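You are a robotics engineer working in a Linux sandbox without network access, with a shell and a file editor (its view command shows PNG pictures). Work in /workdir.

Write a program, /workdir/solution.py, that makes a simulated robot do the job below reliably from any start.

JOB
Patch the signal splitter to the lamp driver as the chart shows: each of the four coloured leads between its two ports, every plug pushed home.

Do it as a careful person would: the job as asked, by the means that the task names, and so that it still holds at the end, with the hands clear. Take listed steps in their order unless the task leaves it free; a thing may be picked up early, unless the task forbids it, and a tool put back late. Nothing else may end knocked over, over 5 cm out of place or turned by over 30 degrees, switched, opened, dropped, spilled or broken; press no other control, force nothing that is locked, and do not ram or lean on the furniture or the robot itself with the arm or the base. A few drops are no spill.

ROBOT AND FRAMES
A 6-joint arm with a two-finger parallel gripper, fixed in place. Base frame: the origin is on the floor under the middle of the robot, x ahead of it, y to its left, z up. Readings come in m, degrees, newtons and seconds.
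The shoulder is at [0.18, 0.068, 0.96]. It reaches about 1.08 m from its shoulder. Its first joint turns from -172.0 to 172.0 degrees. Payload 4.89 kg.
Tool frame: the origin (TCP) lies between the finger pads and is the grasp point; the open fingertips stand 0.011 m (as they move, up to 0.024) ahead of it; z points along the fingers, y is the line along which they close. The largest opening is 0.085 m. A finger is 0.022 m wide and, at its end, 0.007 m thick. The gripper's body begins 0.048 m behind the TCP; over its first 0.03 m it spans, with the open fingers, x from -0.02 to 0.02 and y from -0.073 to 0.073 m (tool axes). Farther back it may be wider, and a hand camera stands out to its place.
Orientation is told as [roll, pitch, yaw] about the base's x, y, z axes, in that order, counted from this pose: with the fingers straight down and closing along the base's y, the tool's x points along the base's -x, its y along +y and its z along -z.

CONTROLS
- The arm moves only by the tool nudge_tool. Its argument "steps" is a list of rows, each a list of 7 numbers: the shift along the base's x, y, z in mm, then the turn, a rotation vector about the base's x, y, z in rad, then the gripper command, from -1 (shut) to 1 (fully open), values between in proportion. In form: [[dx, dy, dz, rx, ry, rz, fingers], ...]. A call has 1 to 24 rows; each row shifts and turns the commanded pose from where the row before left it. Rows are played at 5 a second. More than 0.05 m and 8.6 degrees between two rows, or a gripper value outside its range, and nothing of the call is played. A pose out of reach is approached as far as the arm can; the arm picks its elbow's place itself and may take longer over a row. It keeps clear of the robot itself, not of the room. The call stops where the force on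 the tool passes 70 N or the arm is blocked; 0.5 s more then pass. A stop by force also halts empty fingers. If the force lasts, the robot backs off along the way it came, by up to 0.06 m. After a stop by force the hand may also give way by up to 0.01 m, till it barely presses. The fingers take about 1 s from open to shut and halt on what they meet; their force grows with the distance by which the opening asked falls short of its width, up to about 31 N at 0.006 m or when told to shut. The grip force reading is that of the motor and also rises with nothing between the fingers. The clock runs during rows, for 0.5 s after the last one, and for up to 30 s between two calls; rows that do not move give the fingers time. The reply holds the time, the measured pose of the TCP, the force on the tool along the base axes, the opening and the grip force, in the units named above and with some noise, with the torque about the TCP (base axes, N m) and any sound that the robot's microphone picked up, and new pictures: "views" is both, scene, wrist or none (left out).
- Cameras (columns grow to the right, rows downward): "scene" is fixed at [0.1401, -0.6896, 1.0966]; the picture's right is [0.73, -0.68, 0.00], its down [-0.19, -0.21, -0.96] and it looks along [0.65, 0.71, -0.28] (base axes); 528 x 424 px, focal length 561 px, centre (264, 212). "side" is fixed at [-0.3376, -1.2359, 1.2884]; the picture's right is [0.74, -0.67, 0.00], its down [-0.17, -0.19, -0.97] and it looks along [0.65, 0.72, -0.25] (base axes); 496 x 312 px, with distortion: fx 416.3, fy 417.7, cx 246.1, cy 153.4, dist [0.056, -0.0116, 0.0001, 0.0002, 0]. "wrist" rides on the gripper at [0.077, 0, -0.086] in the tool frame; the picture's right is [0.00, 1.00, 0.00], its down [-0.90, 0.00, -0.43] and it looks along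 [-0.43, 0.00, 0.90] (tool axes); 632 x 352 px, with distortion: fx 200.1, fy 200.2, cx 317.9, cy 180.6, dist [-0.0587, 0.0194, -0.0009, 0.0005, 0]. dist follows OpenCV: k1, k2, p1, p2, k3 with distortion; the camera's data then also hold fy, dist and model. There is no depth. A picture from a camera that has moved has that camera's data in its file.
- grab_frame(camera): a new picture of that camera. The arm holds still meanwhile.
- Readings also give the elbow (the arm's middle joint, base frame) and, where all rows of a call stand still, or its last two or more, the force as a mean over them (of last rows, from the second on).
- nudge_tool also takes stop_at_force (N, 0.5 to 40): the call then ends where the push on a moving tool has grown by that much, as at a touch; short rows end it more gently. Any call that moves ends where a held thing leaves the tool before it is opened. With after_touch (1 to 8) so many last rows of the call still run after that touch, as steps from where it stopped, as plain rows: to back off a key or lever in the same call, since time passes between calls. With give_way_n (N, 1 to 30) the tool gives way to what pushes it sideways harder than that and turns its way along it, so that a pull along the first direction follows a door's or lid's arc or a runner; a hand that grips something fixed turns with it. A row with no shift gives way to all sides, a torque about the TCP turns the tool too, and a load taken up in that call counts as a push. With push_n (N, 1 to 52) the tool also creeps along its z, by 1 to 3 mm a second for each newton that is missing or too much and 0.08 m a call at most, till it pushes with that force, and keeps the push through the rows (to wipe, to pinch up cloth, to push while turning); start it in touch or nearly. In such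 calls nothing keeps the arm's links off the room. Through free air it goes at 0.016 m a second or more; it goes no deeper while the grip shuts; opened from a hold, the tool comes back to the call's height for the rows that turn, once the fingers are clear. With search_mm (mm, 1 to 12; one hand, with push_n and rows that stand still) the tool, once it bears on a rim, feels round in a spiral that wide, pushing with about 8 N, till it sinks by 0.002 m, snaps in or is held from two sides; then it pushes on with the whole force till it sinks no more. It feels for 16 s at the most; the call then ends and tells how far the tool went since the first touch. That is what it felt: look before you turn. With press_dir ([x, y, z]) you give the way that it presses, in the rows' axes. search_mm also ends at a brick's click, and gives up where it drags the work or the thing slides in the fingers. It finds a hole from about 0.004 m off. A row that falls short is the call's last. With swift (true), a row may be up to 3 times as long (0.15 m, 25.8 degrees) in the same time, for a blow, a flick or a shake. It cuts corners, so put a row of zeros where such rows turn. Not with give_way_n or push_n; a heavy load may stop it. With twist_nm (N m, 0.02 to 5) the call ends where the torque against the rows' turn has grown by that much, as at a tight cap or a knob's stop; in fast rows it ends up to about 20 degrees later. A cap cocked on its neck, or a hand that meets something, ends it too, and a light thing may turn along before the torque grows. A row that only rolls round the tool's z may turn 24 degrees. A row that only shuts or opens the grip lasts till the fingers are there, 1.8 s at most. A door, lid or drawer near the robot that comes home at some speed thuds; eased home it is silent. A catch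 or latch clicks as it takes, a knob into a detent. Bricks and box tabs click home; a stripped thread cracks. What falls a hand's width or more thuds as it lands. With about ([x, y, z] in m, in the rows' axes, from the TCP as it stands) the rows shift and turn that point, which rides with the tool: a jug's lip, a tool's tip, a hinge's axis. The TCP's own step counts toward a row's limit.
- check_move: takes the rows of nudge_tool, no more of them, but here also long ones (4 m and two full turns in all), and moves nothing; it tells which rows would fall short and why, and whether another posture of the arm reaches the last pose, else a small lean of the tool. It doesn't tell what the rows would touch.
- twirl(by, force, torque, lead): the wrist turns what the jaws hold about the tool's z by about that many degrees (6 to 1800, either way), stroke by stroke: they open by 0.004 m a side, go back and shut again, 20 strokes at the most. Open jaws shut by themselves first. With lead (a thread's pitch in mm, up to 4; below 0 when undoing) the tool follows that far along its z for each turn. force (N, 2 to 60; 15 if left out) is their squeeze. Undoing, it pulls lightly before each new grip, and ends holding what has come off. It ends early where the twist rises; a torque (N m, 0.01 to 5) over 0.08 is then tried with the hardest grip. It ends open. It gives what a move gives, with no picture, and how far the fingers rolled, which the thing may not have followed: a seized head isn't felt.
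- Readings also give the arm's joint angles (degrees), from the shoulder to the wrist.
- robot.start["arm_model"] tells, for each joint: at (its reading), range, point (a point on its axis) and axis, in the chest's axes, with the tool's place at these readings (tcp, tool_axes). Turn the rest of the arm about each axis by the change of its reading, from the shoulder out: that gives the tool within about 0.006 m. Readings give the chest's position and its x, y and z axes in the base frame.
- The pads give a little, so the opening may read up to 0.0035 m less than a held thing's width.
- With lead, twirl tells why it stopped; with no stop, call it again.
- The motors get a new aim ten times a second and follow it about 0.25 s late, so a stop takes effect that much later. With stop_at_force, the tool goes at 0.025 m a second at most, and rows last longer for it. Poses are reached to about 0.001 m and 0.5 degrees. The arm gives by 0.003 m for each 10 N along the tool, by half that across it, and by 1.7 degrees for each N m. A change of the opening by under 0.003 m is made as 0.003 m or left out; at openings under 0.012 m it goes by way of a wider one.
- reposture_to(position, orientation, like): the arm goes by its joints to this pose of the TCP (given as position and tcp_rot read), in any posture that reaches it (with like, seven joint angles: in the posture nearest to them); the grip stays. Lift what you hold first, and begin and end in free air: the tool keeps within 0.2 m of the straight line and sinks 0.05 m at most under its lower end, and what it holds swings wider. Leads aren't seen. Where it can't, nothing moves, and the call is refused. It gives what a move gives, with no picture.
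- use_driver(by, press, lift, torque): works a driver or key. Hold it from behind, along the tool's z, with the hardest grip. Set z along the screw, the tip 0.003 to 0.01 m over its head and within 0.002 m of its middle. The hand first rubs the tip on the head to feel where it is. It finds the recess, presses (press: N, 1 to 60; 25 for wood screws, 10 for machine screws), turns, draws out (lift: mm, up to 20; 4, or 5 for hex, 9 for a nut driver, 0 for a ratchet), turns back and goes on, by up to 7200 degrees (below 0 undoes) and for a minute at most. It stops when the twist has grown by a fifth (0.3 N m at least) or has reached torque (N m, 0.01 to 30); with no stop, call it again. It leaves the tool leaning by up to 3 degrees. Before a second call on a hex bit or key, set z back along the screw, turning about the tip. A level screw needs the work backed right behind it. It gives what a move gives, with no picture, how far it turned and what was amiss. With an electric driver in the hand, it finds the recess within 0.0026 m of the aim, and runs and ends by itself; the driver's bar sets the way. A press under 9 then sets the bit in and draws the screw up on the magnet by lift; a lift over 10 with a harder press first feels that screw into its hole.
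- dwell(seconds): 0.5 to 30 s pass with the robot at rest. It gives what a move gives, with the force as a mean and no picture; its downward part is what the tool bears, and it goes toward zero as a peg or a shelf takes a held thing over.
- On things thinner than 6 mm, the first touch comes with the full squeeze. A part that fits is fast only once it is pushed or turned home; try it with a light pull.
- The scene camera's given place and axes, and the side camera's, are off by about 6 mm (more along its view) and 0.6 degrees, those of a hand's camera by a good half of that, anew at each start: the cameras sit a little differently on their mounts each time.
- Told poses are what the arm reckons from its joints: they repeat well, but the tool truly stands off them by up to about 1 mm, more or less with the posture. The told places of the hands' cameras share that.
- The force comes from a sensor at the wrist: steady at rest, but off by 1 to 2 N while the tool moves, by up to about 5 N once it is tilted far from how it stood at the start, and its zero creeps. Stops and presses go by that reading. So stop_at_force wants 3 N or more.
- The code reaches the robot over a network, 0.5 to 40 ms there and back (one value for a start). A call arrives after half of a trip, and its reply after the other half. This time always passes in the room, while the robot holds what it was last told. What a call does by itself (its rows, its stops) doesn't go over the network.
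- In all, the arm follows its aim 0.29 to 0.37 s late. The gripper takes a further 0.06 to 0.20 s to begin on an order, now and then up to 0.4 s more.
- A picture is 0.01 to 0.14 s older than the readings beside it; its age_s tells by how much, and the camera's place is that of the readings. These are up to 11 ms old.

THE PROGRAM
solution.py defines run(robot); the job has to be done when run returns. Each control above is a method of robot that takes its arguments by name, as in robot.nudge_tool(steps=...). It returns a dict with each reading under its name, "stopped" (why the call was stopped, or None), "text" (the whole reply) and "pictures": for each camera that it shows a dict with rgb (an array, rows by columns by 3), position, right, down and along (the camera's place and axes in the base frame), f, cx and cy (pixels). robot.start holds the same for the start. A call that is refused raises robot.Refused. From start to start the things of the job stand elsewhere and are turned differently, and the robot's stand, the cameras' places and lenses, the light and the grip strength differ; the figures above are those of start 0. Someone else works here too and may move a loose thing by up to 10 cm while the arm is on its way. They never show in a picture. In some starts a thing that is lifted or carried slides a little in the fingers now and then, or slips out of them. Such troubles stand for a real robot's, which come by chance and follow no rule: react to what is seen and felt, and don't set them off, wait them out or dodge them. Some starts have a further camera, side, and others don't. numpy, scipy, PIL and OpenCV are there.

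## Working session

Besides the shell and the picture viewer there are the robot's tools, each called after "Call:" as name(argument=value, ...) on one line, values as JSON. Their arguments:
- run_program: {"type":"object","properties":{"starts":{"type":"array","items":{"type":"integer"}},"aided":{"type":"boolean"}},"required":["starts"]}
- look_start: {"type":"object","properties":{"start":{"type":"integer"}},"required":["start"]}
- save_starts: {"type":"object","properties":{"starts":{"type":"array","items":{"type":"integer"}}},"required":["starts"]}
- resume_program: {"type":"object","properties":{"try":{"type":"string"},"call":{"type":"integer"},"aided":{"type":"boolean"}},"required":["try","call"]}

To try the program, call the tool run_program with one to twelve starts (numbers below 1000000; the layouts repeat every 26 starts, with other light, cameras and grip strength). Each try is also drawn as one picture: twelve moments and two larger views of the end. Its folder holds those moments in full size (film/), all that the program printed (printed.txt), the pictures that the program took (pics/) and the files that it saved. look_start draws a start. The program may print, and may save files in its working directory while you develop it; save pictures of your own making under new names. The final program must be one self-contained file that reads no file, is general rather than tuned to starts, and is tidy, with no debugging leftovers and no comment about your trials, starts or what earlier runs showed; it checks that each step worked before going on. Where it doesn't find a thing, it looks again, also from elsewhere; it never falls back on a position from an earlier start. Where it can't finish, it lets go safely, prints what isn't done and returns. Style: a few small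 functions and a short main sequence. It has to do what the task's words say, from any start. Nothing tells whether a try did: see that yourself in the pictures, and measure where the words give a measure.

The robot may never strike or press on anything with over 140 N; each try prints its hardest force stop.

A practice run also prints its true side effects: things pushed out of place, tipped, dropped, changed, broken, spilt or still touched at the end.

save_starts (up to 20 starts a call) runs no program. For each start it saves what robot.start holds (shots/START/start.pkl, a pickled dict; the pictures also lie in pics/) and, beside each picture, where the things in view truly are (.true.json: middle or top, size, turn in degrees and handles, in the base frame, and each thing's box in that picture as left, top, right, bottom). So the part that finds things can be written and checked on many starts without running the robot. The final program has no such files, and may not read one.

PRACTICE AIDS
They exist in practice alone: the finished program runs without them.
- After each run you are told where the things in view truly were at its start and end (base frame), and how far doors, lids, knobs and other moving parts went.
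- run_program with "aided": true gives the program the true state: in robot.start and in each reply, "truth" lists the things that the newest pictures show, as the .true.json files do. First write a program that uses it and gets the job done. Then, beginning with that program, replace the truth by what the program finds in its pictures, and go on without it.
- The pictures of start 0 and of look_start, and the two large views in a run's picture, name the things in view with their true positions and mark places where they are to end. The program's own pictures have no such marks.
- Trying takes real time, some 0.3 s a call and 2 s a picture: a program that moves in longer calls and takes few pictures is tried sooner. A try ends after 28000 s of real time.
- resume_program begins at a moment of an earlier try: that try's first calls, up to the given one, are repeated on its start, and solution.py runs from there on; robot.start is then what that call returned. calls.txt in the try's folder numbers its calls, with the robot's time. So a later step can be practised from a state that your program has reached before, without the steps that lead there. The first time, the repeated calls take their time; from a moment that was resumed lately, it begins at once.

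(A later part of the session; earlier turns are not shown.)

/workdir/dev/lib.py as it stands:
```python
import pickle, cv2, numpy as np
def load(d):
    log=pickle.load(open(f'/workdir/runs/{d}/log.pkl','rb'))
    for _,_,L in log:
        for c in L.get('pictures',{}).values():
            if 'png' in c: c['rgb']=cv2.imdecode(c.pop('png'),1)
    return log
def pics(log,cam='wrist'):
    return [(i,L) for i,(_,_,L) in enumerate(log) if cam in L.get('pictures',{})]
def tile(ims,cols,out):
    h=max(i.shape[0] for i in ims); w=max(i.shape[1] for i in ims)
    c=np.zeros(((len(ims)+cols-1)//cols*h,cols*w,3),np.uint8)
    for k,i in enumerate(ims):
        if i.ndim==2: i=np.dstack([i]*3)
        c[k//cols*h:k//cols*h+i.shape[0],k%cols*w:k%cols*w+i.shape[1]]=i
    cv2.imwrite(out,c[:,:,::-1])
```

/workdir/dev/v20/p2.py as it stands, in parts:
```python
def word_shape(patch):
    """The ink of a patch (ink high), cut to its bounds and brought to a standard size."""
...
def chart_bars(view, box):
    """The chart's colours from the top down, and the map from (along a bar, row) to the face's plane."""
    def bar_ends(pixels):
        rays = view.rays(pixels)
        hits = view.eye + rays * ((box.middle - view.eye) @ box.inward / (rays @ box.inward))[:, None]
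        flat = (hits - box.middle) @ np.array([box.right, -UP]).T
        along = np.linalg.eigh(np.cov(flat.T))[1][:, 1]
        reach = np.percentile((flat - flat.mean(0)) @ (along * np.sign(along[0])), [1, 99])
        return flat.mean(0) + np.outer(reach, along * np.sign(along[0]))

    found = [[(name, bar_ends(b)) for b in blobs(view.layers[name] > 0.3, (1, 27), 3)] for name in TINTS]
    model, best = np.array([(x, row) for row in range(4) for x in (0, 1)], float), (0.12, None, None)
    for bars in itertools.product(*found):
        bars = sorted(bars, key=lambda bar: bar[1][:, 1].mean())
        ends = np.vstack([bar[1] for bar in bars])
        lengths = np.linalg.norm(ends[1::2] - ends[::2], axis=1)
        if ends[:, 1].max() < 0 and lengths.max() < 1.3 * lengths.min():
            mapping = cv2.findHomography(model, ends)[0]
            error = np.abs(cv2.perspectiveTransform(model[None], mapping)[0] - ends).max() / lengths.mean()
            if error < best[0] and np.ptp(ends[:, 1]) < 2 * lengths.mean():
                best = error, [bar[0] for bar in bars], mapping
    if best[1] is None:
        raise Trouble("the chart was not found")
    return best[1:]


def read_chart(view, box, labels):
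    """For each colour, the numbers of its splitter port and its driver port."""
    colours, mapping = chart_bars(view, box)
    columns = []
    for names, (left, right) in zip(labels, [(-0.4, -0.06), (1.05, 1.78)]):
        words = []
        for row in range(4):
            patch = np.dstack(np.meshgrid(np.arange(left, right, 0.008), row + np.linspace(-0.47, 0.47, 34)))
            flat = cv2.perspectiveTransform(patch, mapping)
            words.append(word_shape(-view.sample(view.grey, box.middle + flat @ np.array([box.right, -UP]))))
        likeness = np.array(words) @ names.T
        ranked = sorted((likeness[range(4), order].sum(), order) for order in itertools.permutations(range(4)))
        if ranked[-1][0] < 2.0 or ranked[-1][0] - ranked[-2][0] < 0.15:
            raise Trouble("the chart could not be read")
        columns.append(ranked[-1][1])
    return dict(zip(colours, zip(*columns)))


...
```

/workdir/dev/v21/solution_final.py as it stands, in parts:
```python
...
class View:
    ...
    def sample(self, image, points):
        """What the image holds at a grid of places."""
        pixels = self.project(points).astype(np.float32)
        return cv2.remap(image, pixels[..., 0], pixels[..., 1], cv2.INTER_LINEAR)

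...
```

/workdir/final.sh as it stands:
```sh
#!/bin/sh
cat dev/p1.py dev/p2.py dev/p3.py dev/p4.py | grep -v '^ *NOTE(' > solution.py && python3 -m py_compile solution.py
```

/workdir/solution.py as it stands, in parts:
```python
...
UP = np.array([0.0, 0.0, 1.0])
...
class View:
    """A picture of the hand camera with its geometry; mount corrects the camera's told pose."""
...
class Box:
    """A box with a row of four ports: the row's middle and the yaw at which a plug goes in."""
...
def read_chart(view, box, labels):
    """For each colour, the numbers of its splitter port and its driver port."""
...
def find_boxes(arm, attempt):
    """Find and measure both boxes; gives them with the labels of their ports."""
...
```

```bash
cd /workdir && ls runs/021_start141 runs/021_start141/pics | head -70; sed -n 1,60p runs/021_start141/calls.txt | cut -c1-200
```

```text
runs/021_start141:
calls.txt
film
film.png
pics
printed.txt
solution.py

runs/021_start141/pics:
000_scene.json
000_scene.png
000_side.json
000_side.png
000_wrist.json
000_wrist.png
001_wrist.json
001_wrist.png
002_wrist.json
002_wrist.png
003_wrist.json
003_wrist.png
005_wrist.json
005_wrist.png
006_wrist.json
006_wrist.png
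007_wrist.json
007_wrist.png
009_wrist.json
009_wrist.png
010_wrist.json
010_wrist.png
011_wrist.json
011_wrist.png
013_wrist.json
013_wrist.png
014_wrist.json
014_wrist.png
015_wrist.json
015_wrist.png
017_wrist.json
017_wrist.png
018_wrist.json
018_wrist.png
020_wrist.json
020_wrist.png
021_wrist.json
021_wrist.png
023_wrist.json
023_wrist.png
024_wrist.json
024_wrist.png
026_wrist.json
026_wrist.png
027_wrist.json
027_wrist.png
028_wrist.json
028_wrist.png
030_wrist.json
030_wrist.png
031_wrist.json
031_wrist.png
032_wrist.json
032_wrist.png
034_wrist.json
034_wrist.png
035_wrist.json
035_wrist.png
037_wrist.json
037_wrist.png
038_wrist.json
1 2.1 s nudge_tool
2 4.3 s nudge_tool
3 7.0 s nudge_tool
4 9.4 s nudge_tool
5 11.8 s nudge_tool
6 14.0 s nudge_tool
7 16.3 s nudge_tool
8 18.8 s nudge_tool
9 21.2 s nudge_tool
10 23.5 s nudge_tool
11 25.8 s nudge_tool
12 28.2 s nudge_tool
13 31.8 s nudge_tool
14 33.9 s nudge_tool
15 36.2 s nudge_tool
16 39.4 s nudge_tool
17 42.2 s nudge_tool
18 44.5 s nudge_tool
19 46.8 s nudge_tool
20 49.0 s nudge_tool
21 51.3 s nudge_tool
22 53.8 s nudge_tool
23 56.1 s nudge_tool
24 58.5 s nudge_tool
25 61.0 s nudge_tool
26 64.5 s nudge_tool
27 66.3 s nudge_tool
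28 68.4 s nudge_tool
29 71.6 s nudge_tool
30 74.1 s nudge_tool
31 76.4 s nudge_tool
32 78.7 s nudge_tool
33 80.9 s nudge_tool
34 83.4 s nudge_tool
35 85.9 s nudge_tool
36 88.2 s nudge_tool
37 90.4 s nudge_tool
38 92.9 s nudge_tool
39 96.8 s nudge_tool
40 99.3 s nudge_tool
41 105.6 s nudge_tool
42 112.3 s nudge_tool
43 117.8 s nudge_tool
44 121.6 s nudge_tool
45 123.3 s nudge_tool
46 125.3 s nudge_tool
47 128.8 s nudge_tool
48 129.7 s nudge_tool
49 131.5 s nudge_tool
50 133.0 s nudge_tool
51 134.5 s nudge_tool
52 137.9 s nudge_tool
53 145.0 s nudge_tool
54 151.7 s nudge_tool
55 157.3 s nudge_tool
56 161.2 s nudge_tool
57 162.8 s nudge_tool
58 164.9 s nudge_tool
59 166.6 s nudge_tool
60 167.4 s nudge_tool
```

View /workdir/runs/021_start129/film.png

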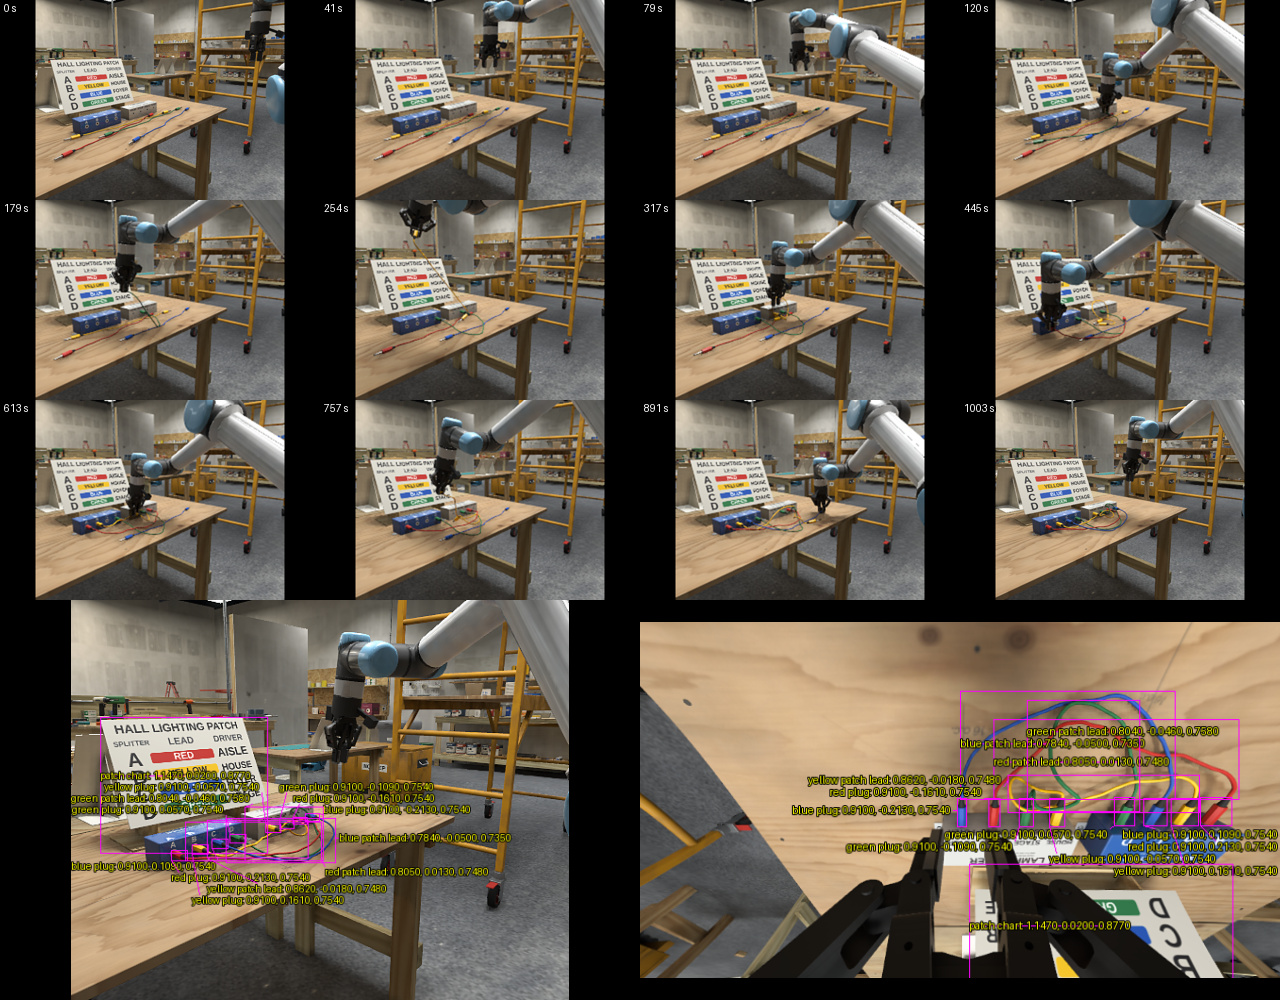

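```bash
cd /workdir && python3 - <<'E'
import cv2, numpy as np
ims=[cv2.imread(f'runs/021_start141/pics/{n:03d}_wrist.png') for n in (13,26,39)]
print([None if i is None else i.shape for i in ims])
ims=[i for i in ims if i is not None]
while len(ims)%2: ims.append(np.zeros_like(ims[0]))
cv2.imwrite('v/a.png', np.vstack([np.hstack(ims[k:k+2]) for k in range(0,len(ims),2)]))
E
ls runs/021_start129/pics/*wrist.png | sed 's/.*\///;s/_wrist.png//' | tr '\n' ' '; cat vw.py
```

```text
[(352, 632, 3), (352, 632, 3), (352, 632, 3)]
000 001 002 003 005 006 007 009 010 011 013 014 015 017 018 020 022 036 038 040 054 065 066 067 069 084 094 095 097 098 118 138 155 156 168 169 170 194 204 205 206 207 216 227 228 229 230 239 250 251 252 253 254 255 264 283 299 300 311 312 313 324 337 338 339 340 341 360 369 370 371 372 380 389 390 391 392 401 410 411 412 413 425 435 436 437 439 440 441 442 443 444 # usage: vw.py cols scale half run_start:idx[,idx..] ...   (nearest picture at or before idx; half=0: whole picture)
import sys; sys.path.insert(0,'dev')
from lib import *
cols,sc,h=int(sys.argv[1]),float(sys.argv[2]),int(sys.argv[3]); ims=[]
for a in sys.argv[4:]:
    d,ii=a.split(':'); log=load(d.replace('_','_start')); P=[i for i,_ in pics(log)]
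    for i in map(int,ii.split(',')):
        i=max(j for j in P if j<=i); im=log[i][2]['pictures']['wrist']['rgb']
        if h: im=im[max(0,190-h):190+h,318-h:318+h]
        im=cv2.resize(im[::-1,::-1],None,fx=sc,fy=sc,interpolation=cv2.INTER_CUBIC if sc>1 else cv2.INTER_AREA); cv2.putText(im,f'{d}:{i}',(5,15),0,.5,(0,255,255),1); ims.append(im)
tile(ims,cols,'v/a.png')
```

View /workdir/v/a.png

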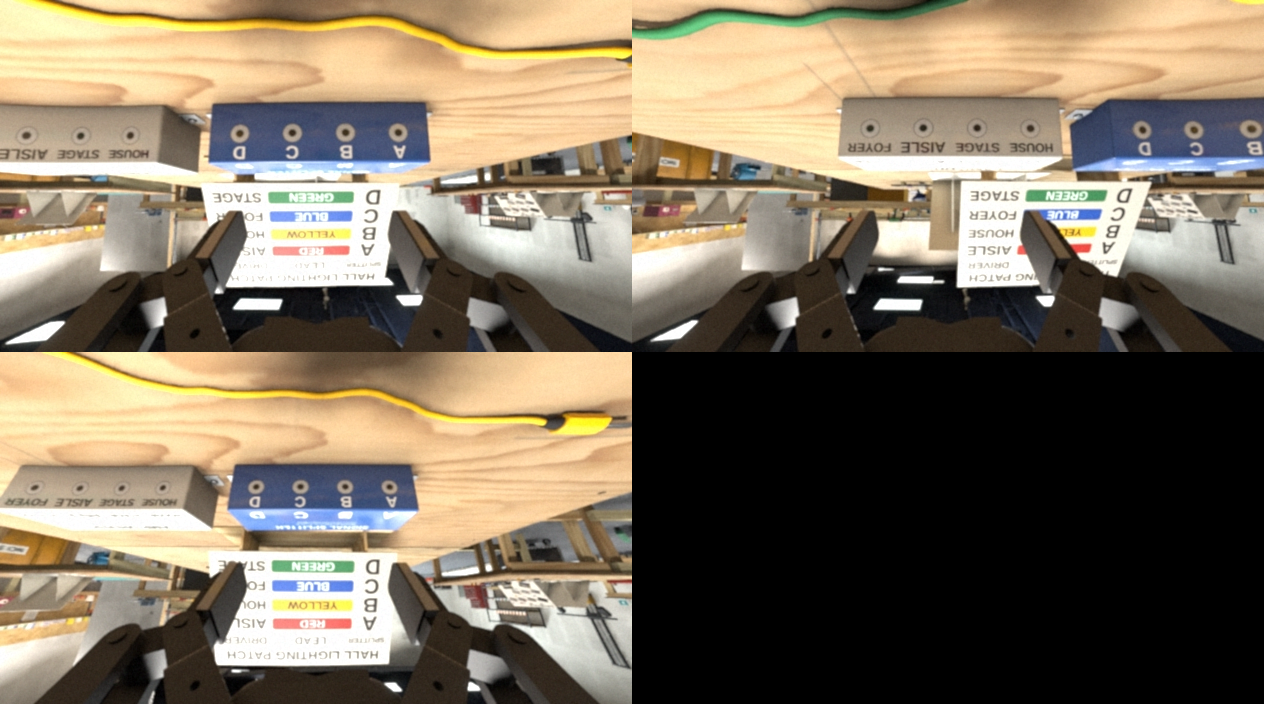

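```bash
cd /workdir && python3 - <<'E'
import cv2, numpy as np, json, glob
fs=sorted(glob.glob('runs/021_start141/pics/*_wrist.json'))[:45]
print(open(fs[1]).read()[:600])
sel=[]
for f in fs:
    j=json.load(open(f))
    p=j.get('position'); a=j.get('along')
    print(f[-14:-11], np.round(p,3), np.round(a,2))
E
```

```text
{"position": [0.4376, -0.1004, 1.0465], "right": [0.0015, 1.0, -0.0011], "down": [0.4932, 0.0001, 0.8699], "along": [0.8699, -0.0018, -0.4932], "f": 200.1, "cx": 317.9, "cy": 180.6, "fy": 200.2, "dist": [-0.0587, 0.0194, -0.0009, 0.0005, 0], "model": "radial", "age_s": 0.032}
000 [ 0.501 -0.127  1.145] [ 0.43 -0.   -0.9 ]
001 [ 0.438 -0.1    1.046] [ 0.87 -0.   -0.49]
002 [0.437 0.1   1.046] [ 0.87  0.   -0.49]
003 [0.66  0.134 0.872] [ 0.95 -0.   -0.32]
005 [ 0.653 -0.136  0.884] [ 0.95 -0.   -0.31]
006 [ 0.724 -0.254  0.906] [ 0.69  0.57 -0.45]
007 [ 0.677 -0.137  0.822] [ 0.99  0.   -0.12]
009 [ 0.705 -0.136  0.893] [ 0.58  0.   -0.81]
010 [ 0.723 -0.018  0.906] [ 0.69 -0.57 -0.44]
011 [0.724 0.252 0.906] [ 0.69 -0.57 -0.45]
013 [0.677 0.134 0.821] [ 0.99 -0.   -0.11]
014 [0.704 0.135 0.894] [ 0.58 -0.01 -0.81]
015 [0.724 0.015 0.906] [ 0.68  0.58 -0.44]
017 [ 0.555 -0.     1.037] [ 0.99  0.   -0.16]
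018 [ 0.387 -0.021  1.106] [ 0.87  0.   -0.49]
020 [0.388 0.18  1.106] [ 0.87 -0.   -0.49]
021 [0.663 0.134 0.879] [ 0.95 -0.   -0.32]
023 [ 0.659 -0.137  0.887] [ 0.95  0.01 -0.32]
024 [ 0.728 -0.253  0.91 ] [ 0.69  0.57 -0.45]
026 [ 0.68  -0.135  0.824] [ 0.99 -0.   -0.11]
027 [ 0.708 -0.136  0.896] [ 0.59 -0.   -0.81]
028 [ 0.727 -0.017  0.91 ] [ 0.69 -0.57 -0.45]
030 [0.729 0.252 0.909] [ 0.69 -0.57 -0.45]
031 [0.682 0.134 0.823] [ 0.99  0.   -0.11]
032 [0.71  0.135 0.896] [ 0.58 -0.   -0.82]
034 [0.73  0.016 0.908] [ 0.69  0.58 -0.44]
035 [0.555 0.079 1.037] [ 0.99 -0.   -0.16]
037 [0.468 0.019 1.026] [ 0.87  0.   -0.49]
038 [ 0.467 -0.181  1.026] [ 0.87  0.   -0.5 ]
039 [0.661 0.129 0.876] [ 0.95 -0.   -0.31]
041 [ 0.657 -0.136  0.888] [ 0.95  0.   -0.32]
042 [ 0.729 -0.254  0.908] [ 0.69  0.58 -0.44]
043 [ 0.682 -0.135  0.824] [ 0.99  0.   -0.12]
045 [ 0.71  -0.136  0.895] [ 0.58 -0.   -0.81]
046 [ 0.728 -0.018  0.909] [ 0.69 -0.57 -0.45]
047 [0.729 0.252 0.909] [ 0.69 -0.58 -0.44]
049 [0.682 0.134 0.822] [ 0.99 -0.   -0.11]
050 [0.709 0.134 0.896] [ 0.58  0.   -0.81]
051 [0.729 0.016 0.908] [ 0.69  0.58 -0.44]
053 [ 0.555 -0.081  1.037] [ 0.99  0.   -0.16]
054 [ 0.661 -0.2    1.092] [ 0.43 -0.   -0.9 ]
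056 [0.66  0.198 1.091] [ 0.43  0.   -0.9 ]
058 [0.651 0.257 0.917] [ 0.    0.55 -0.84]
071 [0.764 0.278 1.08 ] [ 0.31 -0.   -0.95]
073 [ 0.764 -0.281  1.079] [ 0.31 -0.   -0.95]
```

```bash
cd /workdir && cat > chk141.py <<'E'
import cv2, numpy as np, json, sys
import solution as S
def pic(run,n):
    j=json.load(open(f'runs/{run}/pics/{n:03d}_wrist.json')); j['rgb']=cv2.imread(f'runs/{run}/pics/{n:03d}_wrist.png')[:,:,::-1].copy(); return j
rows=[]
for n in (17,35,53):
    v=S.View(pic('021_start141',n))
    L=v.layers
    m=np.zeros_like(v.rgb)
    for name,c in dict(red=(255,0,0),yellow=(255,255,0),green=(0,255,0),blue=(0,80,255)).items():
        m[L[name]>0.3]=c
    rows.append(np.hstack([v.rgb,m])[::-1,::-1,::-1])
cv2.imwrite('v/a.png',np.vstack(rows))
E
python3 chk141.py
```

```text
(no output)
```

View /workdir/v/a.png

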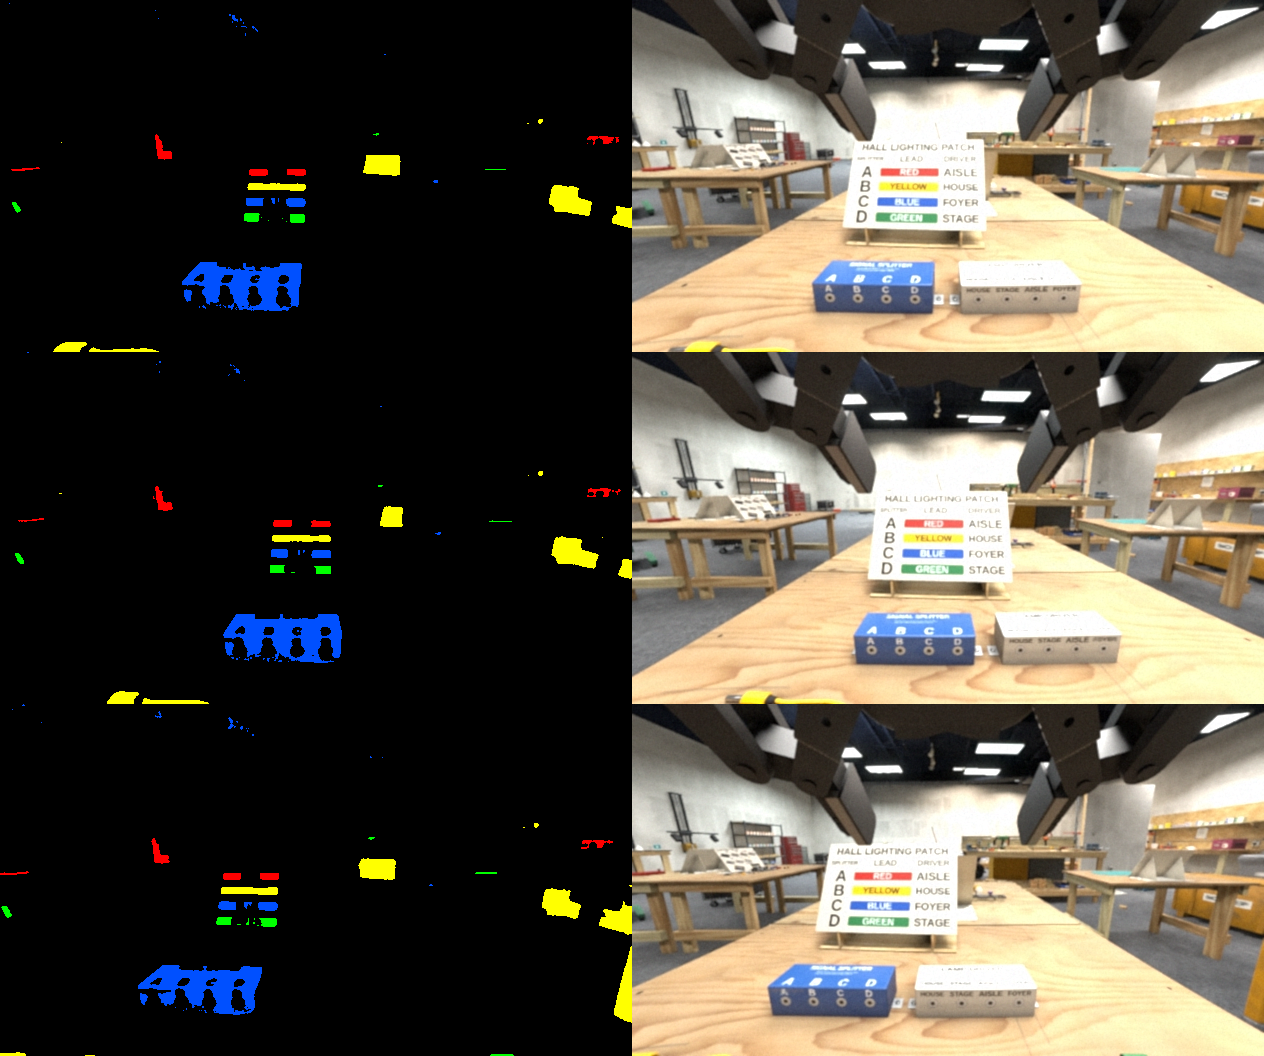

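```bash
cd /workdir && ls; ls dev; cat dev/lib.py; cat dev/log.py; ls runs | wc -l; nproc
```

```text
__pycache__
build.sh
chk141.py
dev
ev.py
final.sh
m.py
pics
pk.py
runs
shots
solution.py
start0
tr.py
v
vw.py
base.py
g1.py
g2.py
g3.py
g4.py
geo.py
lib.py
log.py
mkres.py
mont.py
off.py
p1.py
p2.py
p3.py
p3_old.txt
p4.py
p4_old.txt
p4_v14.txt
p4_v15.txt
p4_v19.txt
v19
v20
v21
x1.py
x2.py
x3.py
x4.py
x5.py
import pickle, cv2, numpy as np
def load(d):
    log=pickle.load(open(f'/workdir/runs/{d}/log.pkl','rb'))
    for _,_,L in log:
        for c in L.get('pictures',{}).values():
            if 'png' in c: c['rgb']=cv2.imdecode(c.pop('png'),1)
    return log
def pics(log,cam='wrist'):
    return [(i,L) for i,(_,_,L) in enumerate(log) if cam in L.get('pictures',{})]
def tile(ims,cols,out):
    h=max(i.shape[0] for i in ims); w=max(i.shape[1] for i in ims)
    c=np.zeros(((len(ims)+cols-1)//cols*h,cols*w,3),np.uint8)
    for k,i in enumerate(ims):
        if i.ndim==2: i=np.dstack([i]*3)
        c[k//cols*h:k//cols*h+i.shape[0],k%cols*w:k%cols*w+i.shape[1]]=i
    cv2.imwrite(out,c[:,:,::-1])


# ---- development only
import pickle, time
class Logged:
    def __init__(s, robot):
        s.r = robot; s.start = robot.start; s.Refused = robot.Refused; s.log = [('start', {}, robot.start)]; s.out = open('trace.txt', 'w'); s.n = 0
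    def __getattr__(s, name):
        def call(**k):
            L = getattr(s.r, name)(**k); s.n += 1
            s.log.append((name, k, L))
            st = np.array(k['steps']) if 'steps' in k else None
            print(s.n, name[:5], '' if st is None else f"{len(st)} {np.round(st[:, :3].sum(0), 1)} g{st[-1, 6]:.2f}", {a: b for a, b in k.items() if a != 'steps'}, '->', *[L.get(x) for x in ('t', 'position', 'tcp_rot', 'ft_force', 'moment', 'grip_width', 'gripper_force')], L.get('heard', ''), (L.get('stopped') or '')[:60], file=s.out, flush=True)
            return L
        return call
    def note(s, *a): print('   #', *a, file=s.out, flush=True)
    def save(s):
        for _, _, L in s.log:
            for c in L.get('pictures', {}).values():
                c['png'] = cv2.imencode('.png', c.pop('rgb'))[1]
        pickle.dump(s.log, open('log.pkl', 'wb'))
_run = run
def run(robot):
    global NOTE
    np.set_printoptions(precision=4, suppress=True, linewidth=200, legacy='1.25')
    robot = Logged(robot); NOTE = robot.note
    try: _run(robot)
    finally: robot.save()
108
2
```

```bash
cd /workdir && cat > dev/offsurvey.py <<'E'
# offline replay of the survey from a run's pictures, optionally degraded
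import sys, glob, json, pickle, os, importlib.util
import cv2, numpy as np
sys.path.insert(0,'/workdir')
import solution as S
def pics(d):
    out=[]
    for f in sorted(glob.glob(f'{d}/pics/*_wrist.json'))[1:14]:
        j=json.load(open(f)); j['rgb']=cv2.imread(f[:-4]+'png')[:,:,::-1].copy(); out.append(j)
    return out
def degrade(p,gain,blur):
    q=dict(p); im=p['rgb'].astype(np.float32)*gain
    im=np.clip(im,0,255)
    if blur: im=cv2.GaussianBlur(im,(0,0),blur)
    q['rgb']=im.astype(np.uint8); return q
class Fake:
    def __init__(s,P): s.P=list(P); s.pivot=np.array([0.18,0,0.96]); s.place=np.zeros(3); s.mount=np.zeros(6)
    def move(s,*a,**k): pass
    def view(s): return S.View(s.P.pop(0),s.mount)
    def look(s,*a): return s.view()
WANT={'red':(0,2),'yellow':(1,0),'blue':(2,3),'green':(3,1)}
if __name__=='__main__':
    res={}
    for d in sorted(glob.glob('/workdir/runs/0*_start*')):
        if int(os.path.basename(d)[:3]) not in (14,15,19,20,21): continue
        P=pics(d)
        if len(P)<13: continue
        arm=Fake(P)
        try: boxes,labels=S.find_boxes(arm,0)
        except S.Trouble as t: print(d,t); continue
        res[os.path.basename(d)]=dict(P=P[-1],boxes=[(b.middle,b.yaw) for b in boxes],labels=labels,mount=arm.mount)
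    pickle.dump(res,open('/workdir/dev/charts.pkl','wb')); print(len(res))
E
time python3 dev/offsurvey.py
cat > dev/offchart.py <<'E'
import sys; sys.path.insert(0,'/workdir/dev')
from offsurvey import *
res=pickle.load(open('/workdir/dev/charts.pkl','rb'))
for gain,blur in [(1,0),(1.25,0),(1.25,0.7),(1.5,0.7),(1,1.0),(0.6,0.7)]:
    bad=[]
    for k,r in res.items():
        try:
            c=S.read_chart(S.View(degrade(r['P'],gain,blur),r['mount']),S.Box(*r['boxes'][0]),r['labels'])
            if c!=WANT: bad.append((k[-7:],'WRONG'))
        except S.Trouble as t: bad.append((k[9:],str(t)[4:20]))
    print(gain,blur,len(bad),'of',len(res),bad[:14])
E
python3 dev/offchart.py
```

```text
60
1 0 3 of 60 [('26', 'chart could not '), ('83', 'chart could not '), ('141', 'chart was not fo')]
1.25 0 5 of 60 [('26', 'chart could not '), ('29', 'chart was not fo'), ('54', 'chart was not fo'), ('63', 'chart was not fo'), ('141', 'chart was not fo')]
1.25 0.7 11 of 60 [('29', 'chart was not fo'), ('38', 'chart was not fo'), ('54', 'chart was not fo'), ('63', 'chart was not fo'), ('102', 'chart was not fo'), ('81', 'chart was not fo'), ('90', 'chart was not fo'), ('126', 'chart was not fo'), ('129', 'chart was not fo'), ('133', 'chart was not fo'), ('141', 'chart was not fo')]
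1.5 0.7 39 of 60 [('26', 'chart was not fo'), ('29', 'chart was not fo'), ('32', 'chart was not fo'), ('33', 'chart was not fo'), ('37', 'chart was not fo'), ('38', 'chart was not fo'), ('41', 'chart was not fo'), ('54', 'chart was not fo'), ('55', 'chart was not fo'), ('59', 'chart was not fo'), ('61', 'chart was not fo'), ('63', 'chart was not fo'), ('64', 'chart was not fo'), ('67', 'chart was not fo')]
1 1.0 4 of 60 [('29', 'chart was not fo'), ('63', 'chart was not fo'), ('93', 'chart could not '), ('141', 'chart was not fo')]
0.6 0.7 6 of 60 [('29', 'chart was not fo'), ('32', 'chart was not fo'), ('58', 'chart was not fo'), ('63', 'chart was not fo'), ('93', 'chart could not '), ('141', 'chart was not fo')]
real	1m42.491s
user	1m40.760s
sys	0m0.506s
```

```bash
cd /workdir && cat > dev/offchart2.py <<'E'
import sys; sys.path.insert(0,'/workdir/dev')
from offsurvey import *
res=pickle.load(open('/workdir/dev/charts.pkl','rb'))
orig=S.blobs
for gaps in [(41,),(49,),(27,45)]:
  S.blobs=lambda m,g,c: [b for w in gaps for b in orig(m,(1,w),c)]
  print('gaps',gaps)
  for gain,blur in [(1,0),(1.25,0),(1.25,0.7),(1.5,0.7),(1,1.0),(0.6,0.7)]:
    bad=[]
    for k,r in res.items():
        try:
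            c=S.read_chart(S.View(degrade(r['P'],gain,blur),r['mount']),S.Box(*r['boxes'][0]),r['labels'])
            if c!=WANT: bad.append((k[-7:],'WRONG'))
        except S.Trouble as t: bad.append(k[9:]+':'+str(t).split()[-1])
    print(' ',gain,blur,len(bad),'of',len(res),bad[:14])
E
time python3 dev/offchart2.py; cat runs/014_start26/printed.txt runs/019_start83/printed.txt | grep -i look
```

```text
gaps (41,)
  1 0 2 of 60 ['26:read', '83:read']
  1.25 0 2 of 60 ['26:read', '90:found']
  1.25 0.7 2 of 60 ['90:found', '141:read']
  1.5 0.7 4 of 60 ['33:read', '63:read', '90:found', '141:found']
  1 1.0 1 of 60 ['93:read']
  0.6 0.7 1 of 60 ['93:read']
gaps (49,)
  1 0 2 of 60 ['26:read', '83:read']
  1.25 0 2 of 60 ['26:read', '90:found']
  1.25 0.7 2 of 60 ['90:found', '141:read']
  1.5 0.7 4 of 60 ['33:read', '63:read', '90:found', '141:found']
  1 1.0 1 of 60 ['93:read']
  0.6 0.7 1 of 60 ['93:read']
gaps (27, 45)
  1 0 2 of 60 ['26:read', '83:read']
  1.25 0 1 of 60 ['26:read']
  1.25 0.7 2 of 60 ['90:found', '141:read']
  1.5 0.7 3 of 60 ['33:read', '63:read', '141:found']
  1 1.0 1 of 60 ['93:read']
  0.6 0.7 1 of 60 ['93:read']
Looking again: the chart could not be read.
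Looking again: the chart could not be read.
real	2m5.803s
user	2m0.191s
sys	0m5.625s
```

```bash
cd /workdir && sed -i 's/blobs(view.layers\[name\] > 0.3, (1, 27), 3)/blobs(view.layers[name] > 0.3, (1, 43), 3)/' dev/p2.py && ./final.sh && cat > dev/offchart3.py <<'E'
import sys; sys.path.insert(0,'/workdir/dev')
from offsurvey import *
import itertools
res=pickle.load(open('/workdir/dev/charts.pkl','rb'))
rows=[];ims=[]
for k,r in res.items():
    view=S.View(r['P'],r['mount']); box=S.Box(*r['boxes'][0])
    colours,mapping=S.chart_bars(view,box); o=[]; strips=[]
    for names,(left,right) in zip(r['labels'],[(-0.4,-0.06),(1.05,1.78)]):
        words=[]; ps=[]
        for row in range(4):
            patch=np.dstack(np.meshgrid(np.arange(left,right,0.008),row+np.linspace(-0.47,0.47,34)))
            flat=cv2.perspectiveTransform(patch,mapping)
            p=view.sample(view.grey,box.middle+flat@np.array([box.right,-S.UP])); ps.append(p)
            words.append(S.word_shape(-p))
        like=np.array(words)@names.T
        rk=sorted((like[range(4),od].sum(),od) for od in itertools.permutations(range(4)))
        o+= [rk[-1][0],rk[-1][0]-rk[-2][0]]
        n=lambda w: cv2.resize(np.clip(128+w.reshape(16,60)*1800,0,255).astype(np.float32),(90,34))
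        strips+= [np.vstack(ps),np.vstack([n(w) for w in words]),np.vstack([n(w) for w in names])]
    rows.append((k,*np.round(o,2)))
    if k[9:] in ('26','83','93','141'): ims.append(np.hstack(strips))
rows.sort(key=lambda r:min(r[2],r[4]))
for r in rows[:12]: print(r[0],*r[1:])
print(np.median([r[1:] for r in rows],0))
cv2.imwrite('/workdir/v/a.png',cv2.resize(np.vstack(ims),None,fx=1.6,fy=1.6))
E
python3 dev/offchart3.py
```

```text
014_start26 3.79 0.43 1.02 0.02
019_start83 3.64 0.48 1.79 0.1
019_start87 3.7 0.32 3.73 1.26
014_start37 3.61 0.33 3.59 1.22
021_start145 3.57 0.36 3.73 1.34
014_start33 3.59 0.37 3.64 1.19
020_start121 3.51 0.39 3.61 1.24
020_start125 3.73 0.39 3.73 1.34
020_start117 3.72 0.4 3.74 1.34
021_start141 3.48 0.4 3.35 1.09
021_start129 3.53 0.41 3.61 1.14
014_start35 3.56 0.42 3.7 1.19
[3.71      0.48      3.6550002 1.25     ][ WARN:0@6.164] global loadsave.cpp:1063 imwrite_ Unsupported depth image for selected encoder is fallbacked to CV_8U.
```

View /workdir/v/a.png

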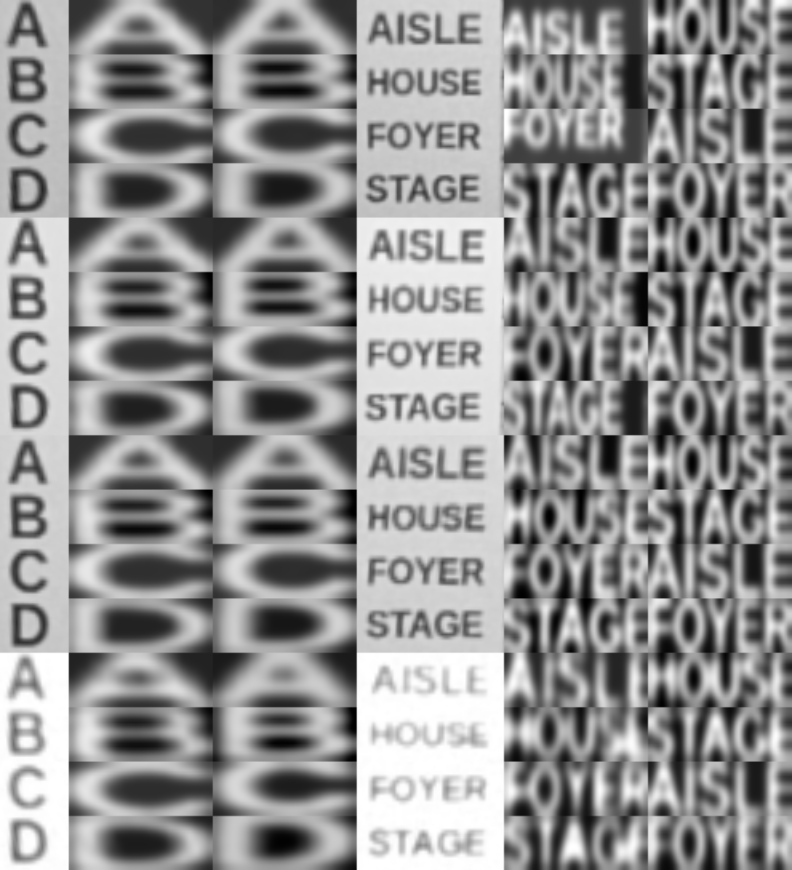

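```bash
cd /workdir && python3 - <<'E'
s=open('dev/p2.py').read()
old=s[s.index('def read_chart'):s.index('        ranked = sorted')]
new='''def chart_words(view, box, mapping, left, right):
    """The chart's words from the top down, between two places along its bars."""
    patches = [np.dstack(np.meshgrid(np.arange(left, right, 0.008), row + np.linspace(-0.47, 0.47, 34)))
               for row in range(4)]
    places = [box.middle + cv2.perspectiveTransform(patch, mapping) @ np.array([box.right, -UP]) for patch in patches]
    return np.array([word_shape(-view.sample(view.grey, patch)) for patch in places])


def read_chart(view, box, labels):
    """For each colour, the numbers of its splitter port and its driver port."""
    colours, mapping = chart_bars(view, box)
    columns = []
    for names, (left, right) in zip(labels, [(-0.4, -0.06), (1.05, 1.78)]):
        likeness = np.max([chart_words(view, box, mapping, left, right - trim) @ names.T for trim in (0, 0.05)], 0)
'''
open('dev/p2.py','w').write(s.replace(old,new))
E
./final.sh && awk 'length>120' solution.py && python3 dev/offchart.py
```

```text
1 0 0 of 60 []
1.25 0 1 of 60 [('90', 'chart was not fo')]
1.25 0.7 2 of 60 [('90', 'chart was not fo'), ('141', 'chart could not ')]
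1.5 0.7 4 of 60 [('33', 'chart could not '), ('63', 'chart could not '), ('90', 'chart was not fo'), ('141', 'chart was not fo')]
1 1.0 0 of 60 []
0.6 0.7 0 of 60 []
```

```bash
cd /workdir && cat > vp.py <<'E'
# usage: vp.py run cols scale half n n n   (pictures of a run by their numbers)
import sys; sys.path.insert(0,'dev')
from lib import *
d,cols,sc,h=sys.argv[1],int(sys.argv[2]),float(sys.argv[3]),int(sys.argv[4]); ims=[]
for n in sys.argv[5:]:
    im=cv2.imread(f'runs/{d}/pics/{int(n):03d}_wrist.png')[:,:,::-1]
    if h: im=im[max(0,190-h):190+h,318-h:318+h]
    im=cv2.resize(im[::-1,::-1],None,fx=sc,fy=sc,interpolation=cv2.INTER_CUBIC if sc>1 else cv2.INTER_AREA); cv2.putText(im,n,(5,15),0,.5,(0,255,255),1); ims.append(im)
tile(ims,cols,'v/a.png')
E
python3 vp.py 021_start129 5 1.15 110 118 138 155 156 168 169 170 194 204 205 206 207 216 227 228 229 230 239 250 251
```

```text
(no output)
```

View /workdir/v/a.png

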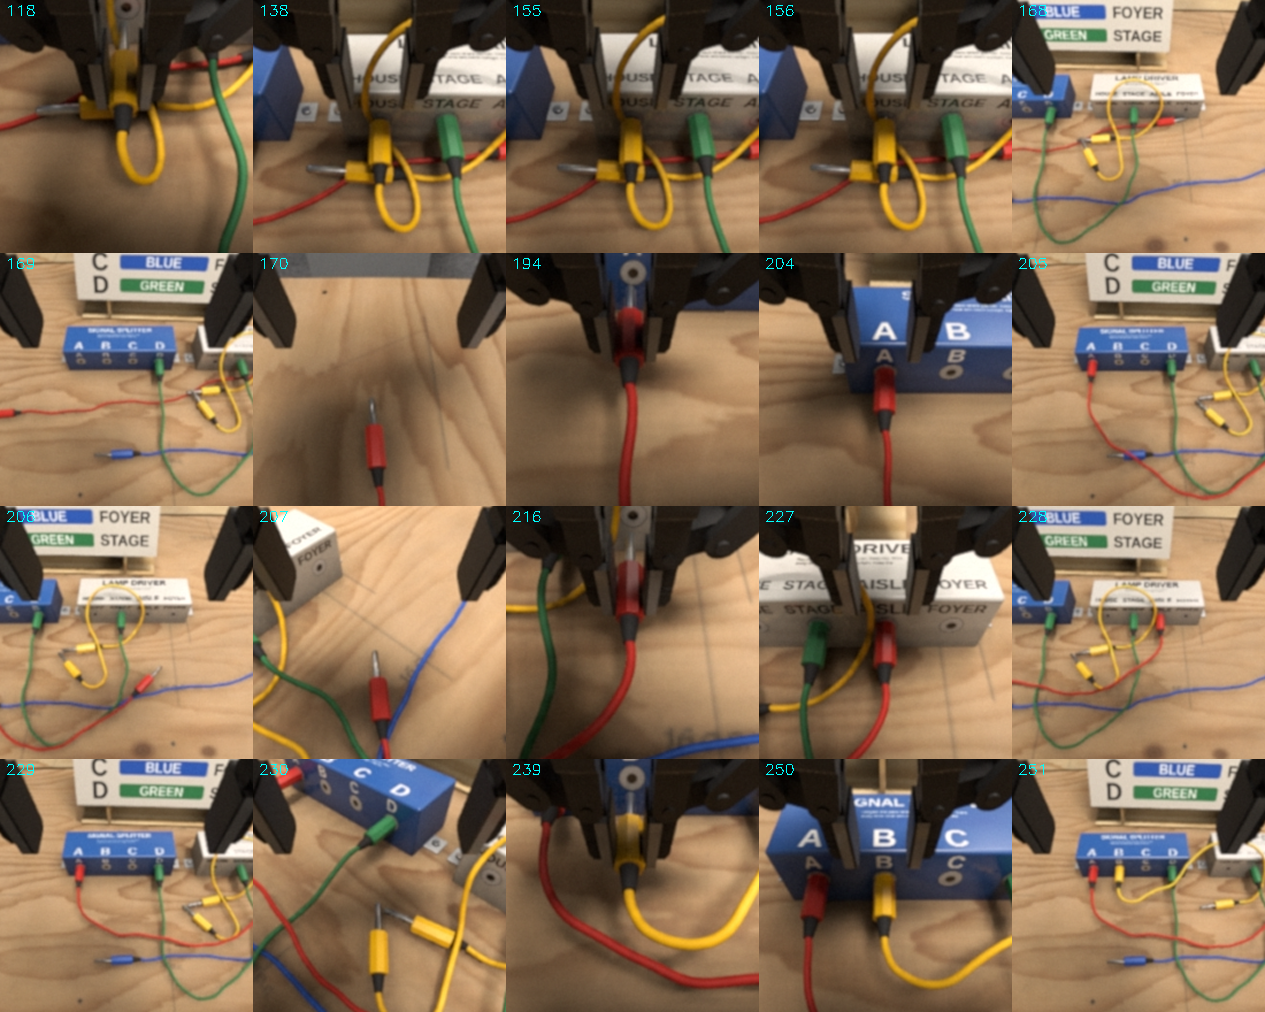

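```bash
cd /workdir && python3 vp.py 021_start129 5 1.15 110 252 253 254 255 264 283 299 300 311 312 313 324 337 338 339 340 341 360 369 444
```

```text
(no output)
```

View /workdir/v/a.png

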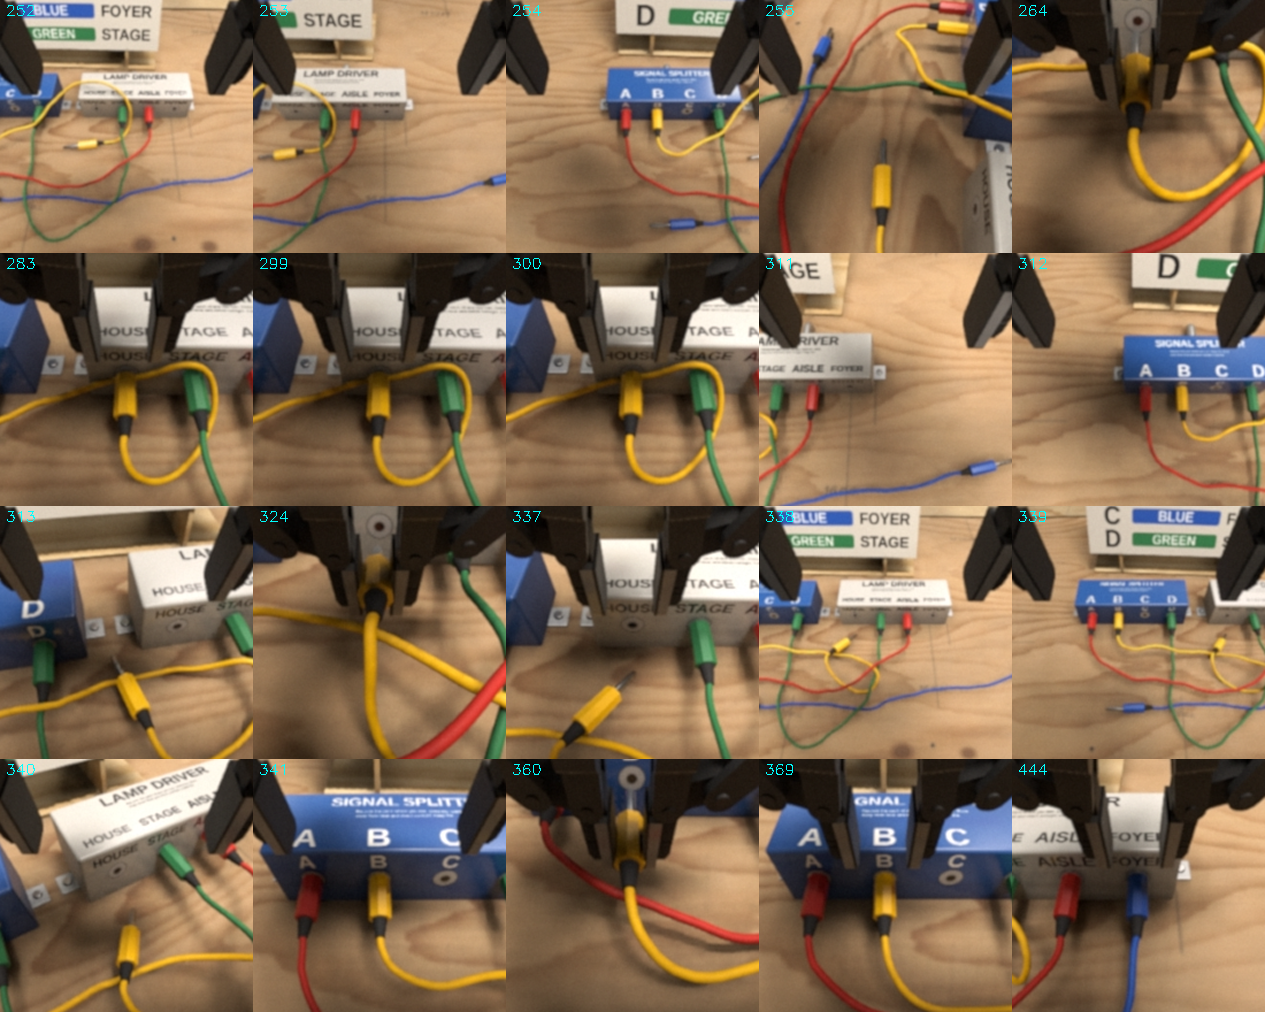

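```bash
cd /workdir && cat > dev/offbox.py <<'E'
import sys; sys.path.insert(0,'/workdir/dev')
from offsurvey import *
res=pickle.load(open('/workdir/dev/charts.pkl','rb'))
gain,blur=map(float,sys.argv[1:3]); bad=[]; err=[]
for k,r in res.items():
    P=[degrade(p,gain,blur) for p in pics('/workdir/runs/'+k)]
    arm=Fake(P)
    try:
        boxes,labels=S.find_boxes(arm,0)
        err.append(max(np.abs(b.middle-m).max() for b,(m,_) in zip(boxes,r['boxes'])))
        c=S.read_chart(arm.view(),boxes[0],labels)
        if c!=WANT: bad.append((k,'WRONG'))
    except S.Trouble as t: bad.append((k[9:],str(t)))
print(gain,blur,len(bad),'of',len(res),'largest shift mm',round(1000*max(err),2),bad)
E
(python3 dev/offbox.py 1.25 0.7; python3 dev/offbox.py 1.0 1.0) & (python3 dev/offbox.py 0.65 0.5; python3 dev/offbox.py 1.0 0); wait
```

```text
0.65 0.5 0 of 60 largest shift mm 0.06 []
1.25 0.7 2 of 60 largest shift mm 0.17 [('90', 'the chart was not found'), ('141', 'the chart could not be read')]
1.0 0.0 0 of 60 largest shift mm 0.0 []
1.0 1.0 0 of 60 largest shift mm 0.21 []
```

```bash
cd /workdir && ./final.sh && cp solution.py dev/v21/solution_final2.py && diff dev/v21/solution_final.py solution.py; python3 -c "print([26*k+l for k,l in zip(range(40,200,13),[0,4,6,8,10,13,14,16,17,18,19,25])])"
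```

```text
316c316
<     found = [[(name, bar_ends(b)) for b in blobs(view.layers[name] > 0.3, (1, 27), 3)] for name in TINTS]
---
>     found = [[(name, bar_ends(b)) for b in blobs(view.layers[name] > 0.3, (1, 43), 3)] for name in TINTS]
331a332,339
> def chart_words(view, box, mapping, left, right):
>     """The chart's words from the top down, between two places along its bars."""
>     patches = [np.dstack(np.meshgrid(np.arange(left, right, 0.008), row + np.linspace(-0.47, 0.47, 34)))
>                for row in range(4)]
>     places = [box.middle + cv2.perspectiveTransform(patch, mapping) @ np.array([box.right, -UP]) for patch in patches]
>     return np.array([word_shape(-view.sample(view.grey, patch)) for patch in places])
> 
> 
337,342c345
<         words = []
<         for row in range(4):
<             patch = np.dstack(np.meshgrid(np.arange(left, right, 0.008), row + np.linspace(-0.47, 0.47, 34)))
<             flat = cv2.perspectiveTransform(patch, mapping)
<             words.append(word_shape(-view.sample(view.grey, box.middle + flat @ np.array([box.right, -UP]))))
<         likeness = np.array(words) @ names.T
---
>         likeness = np.max([chart_words(view, box, mapping, left, right - trim) @ names.T for trim in (0, 0.05)], 0)
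[1040, 1382, 1722, 2062, 2402, 2743, 3082, 3422, 3761, 4100, 4439, 4783]
```

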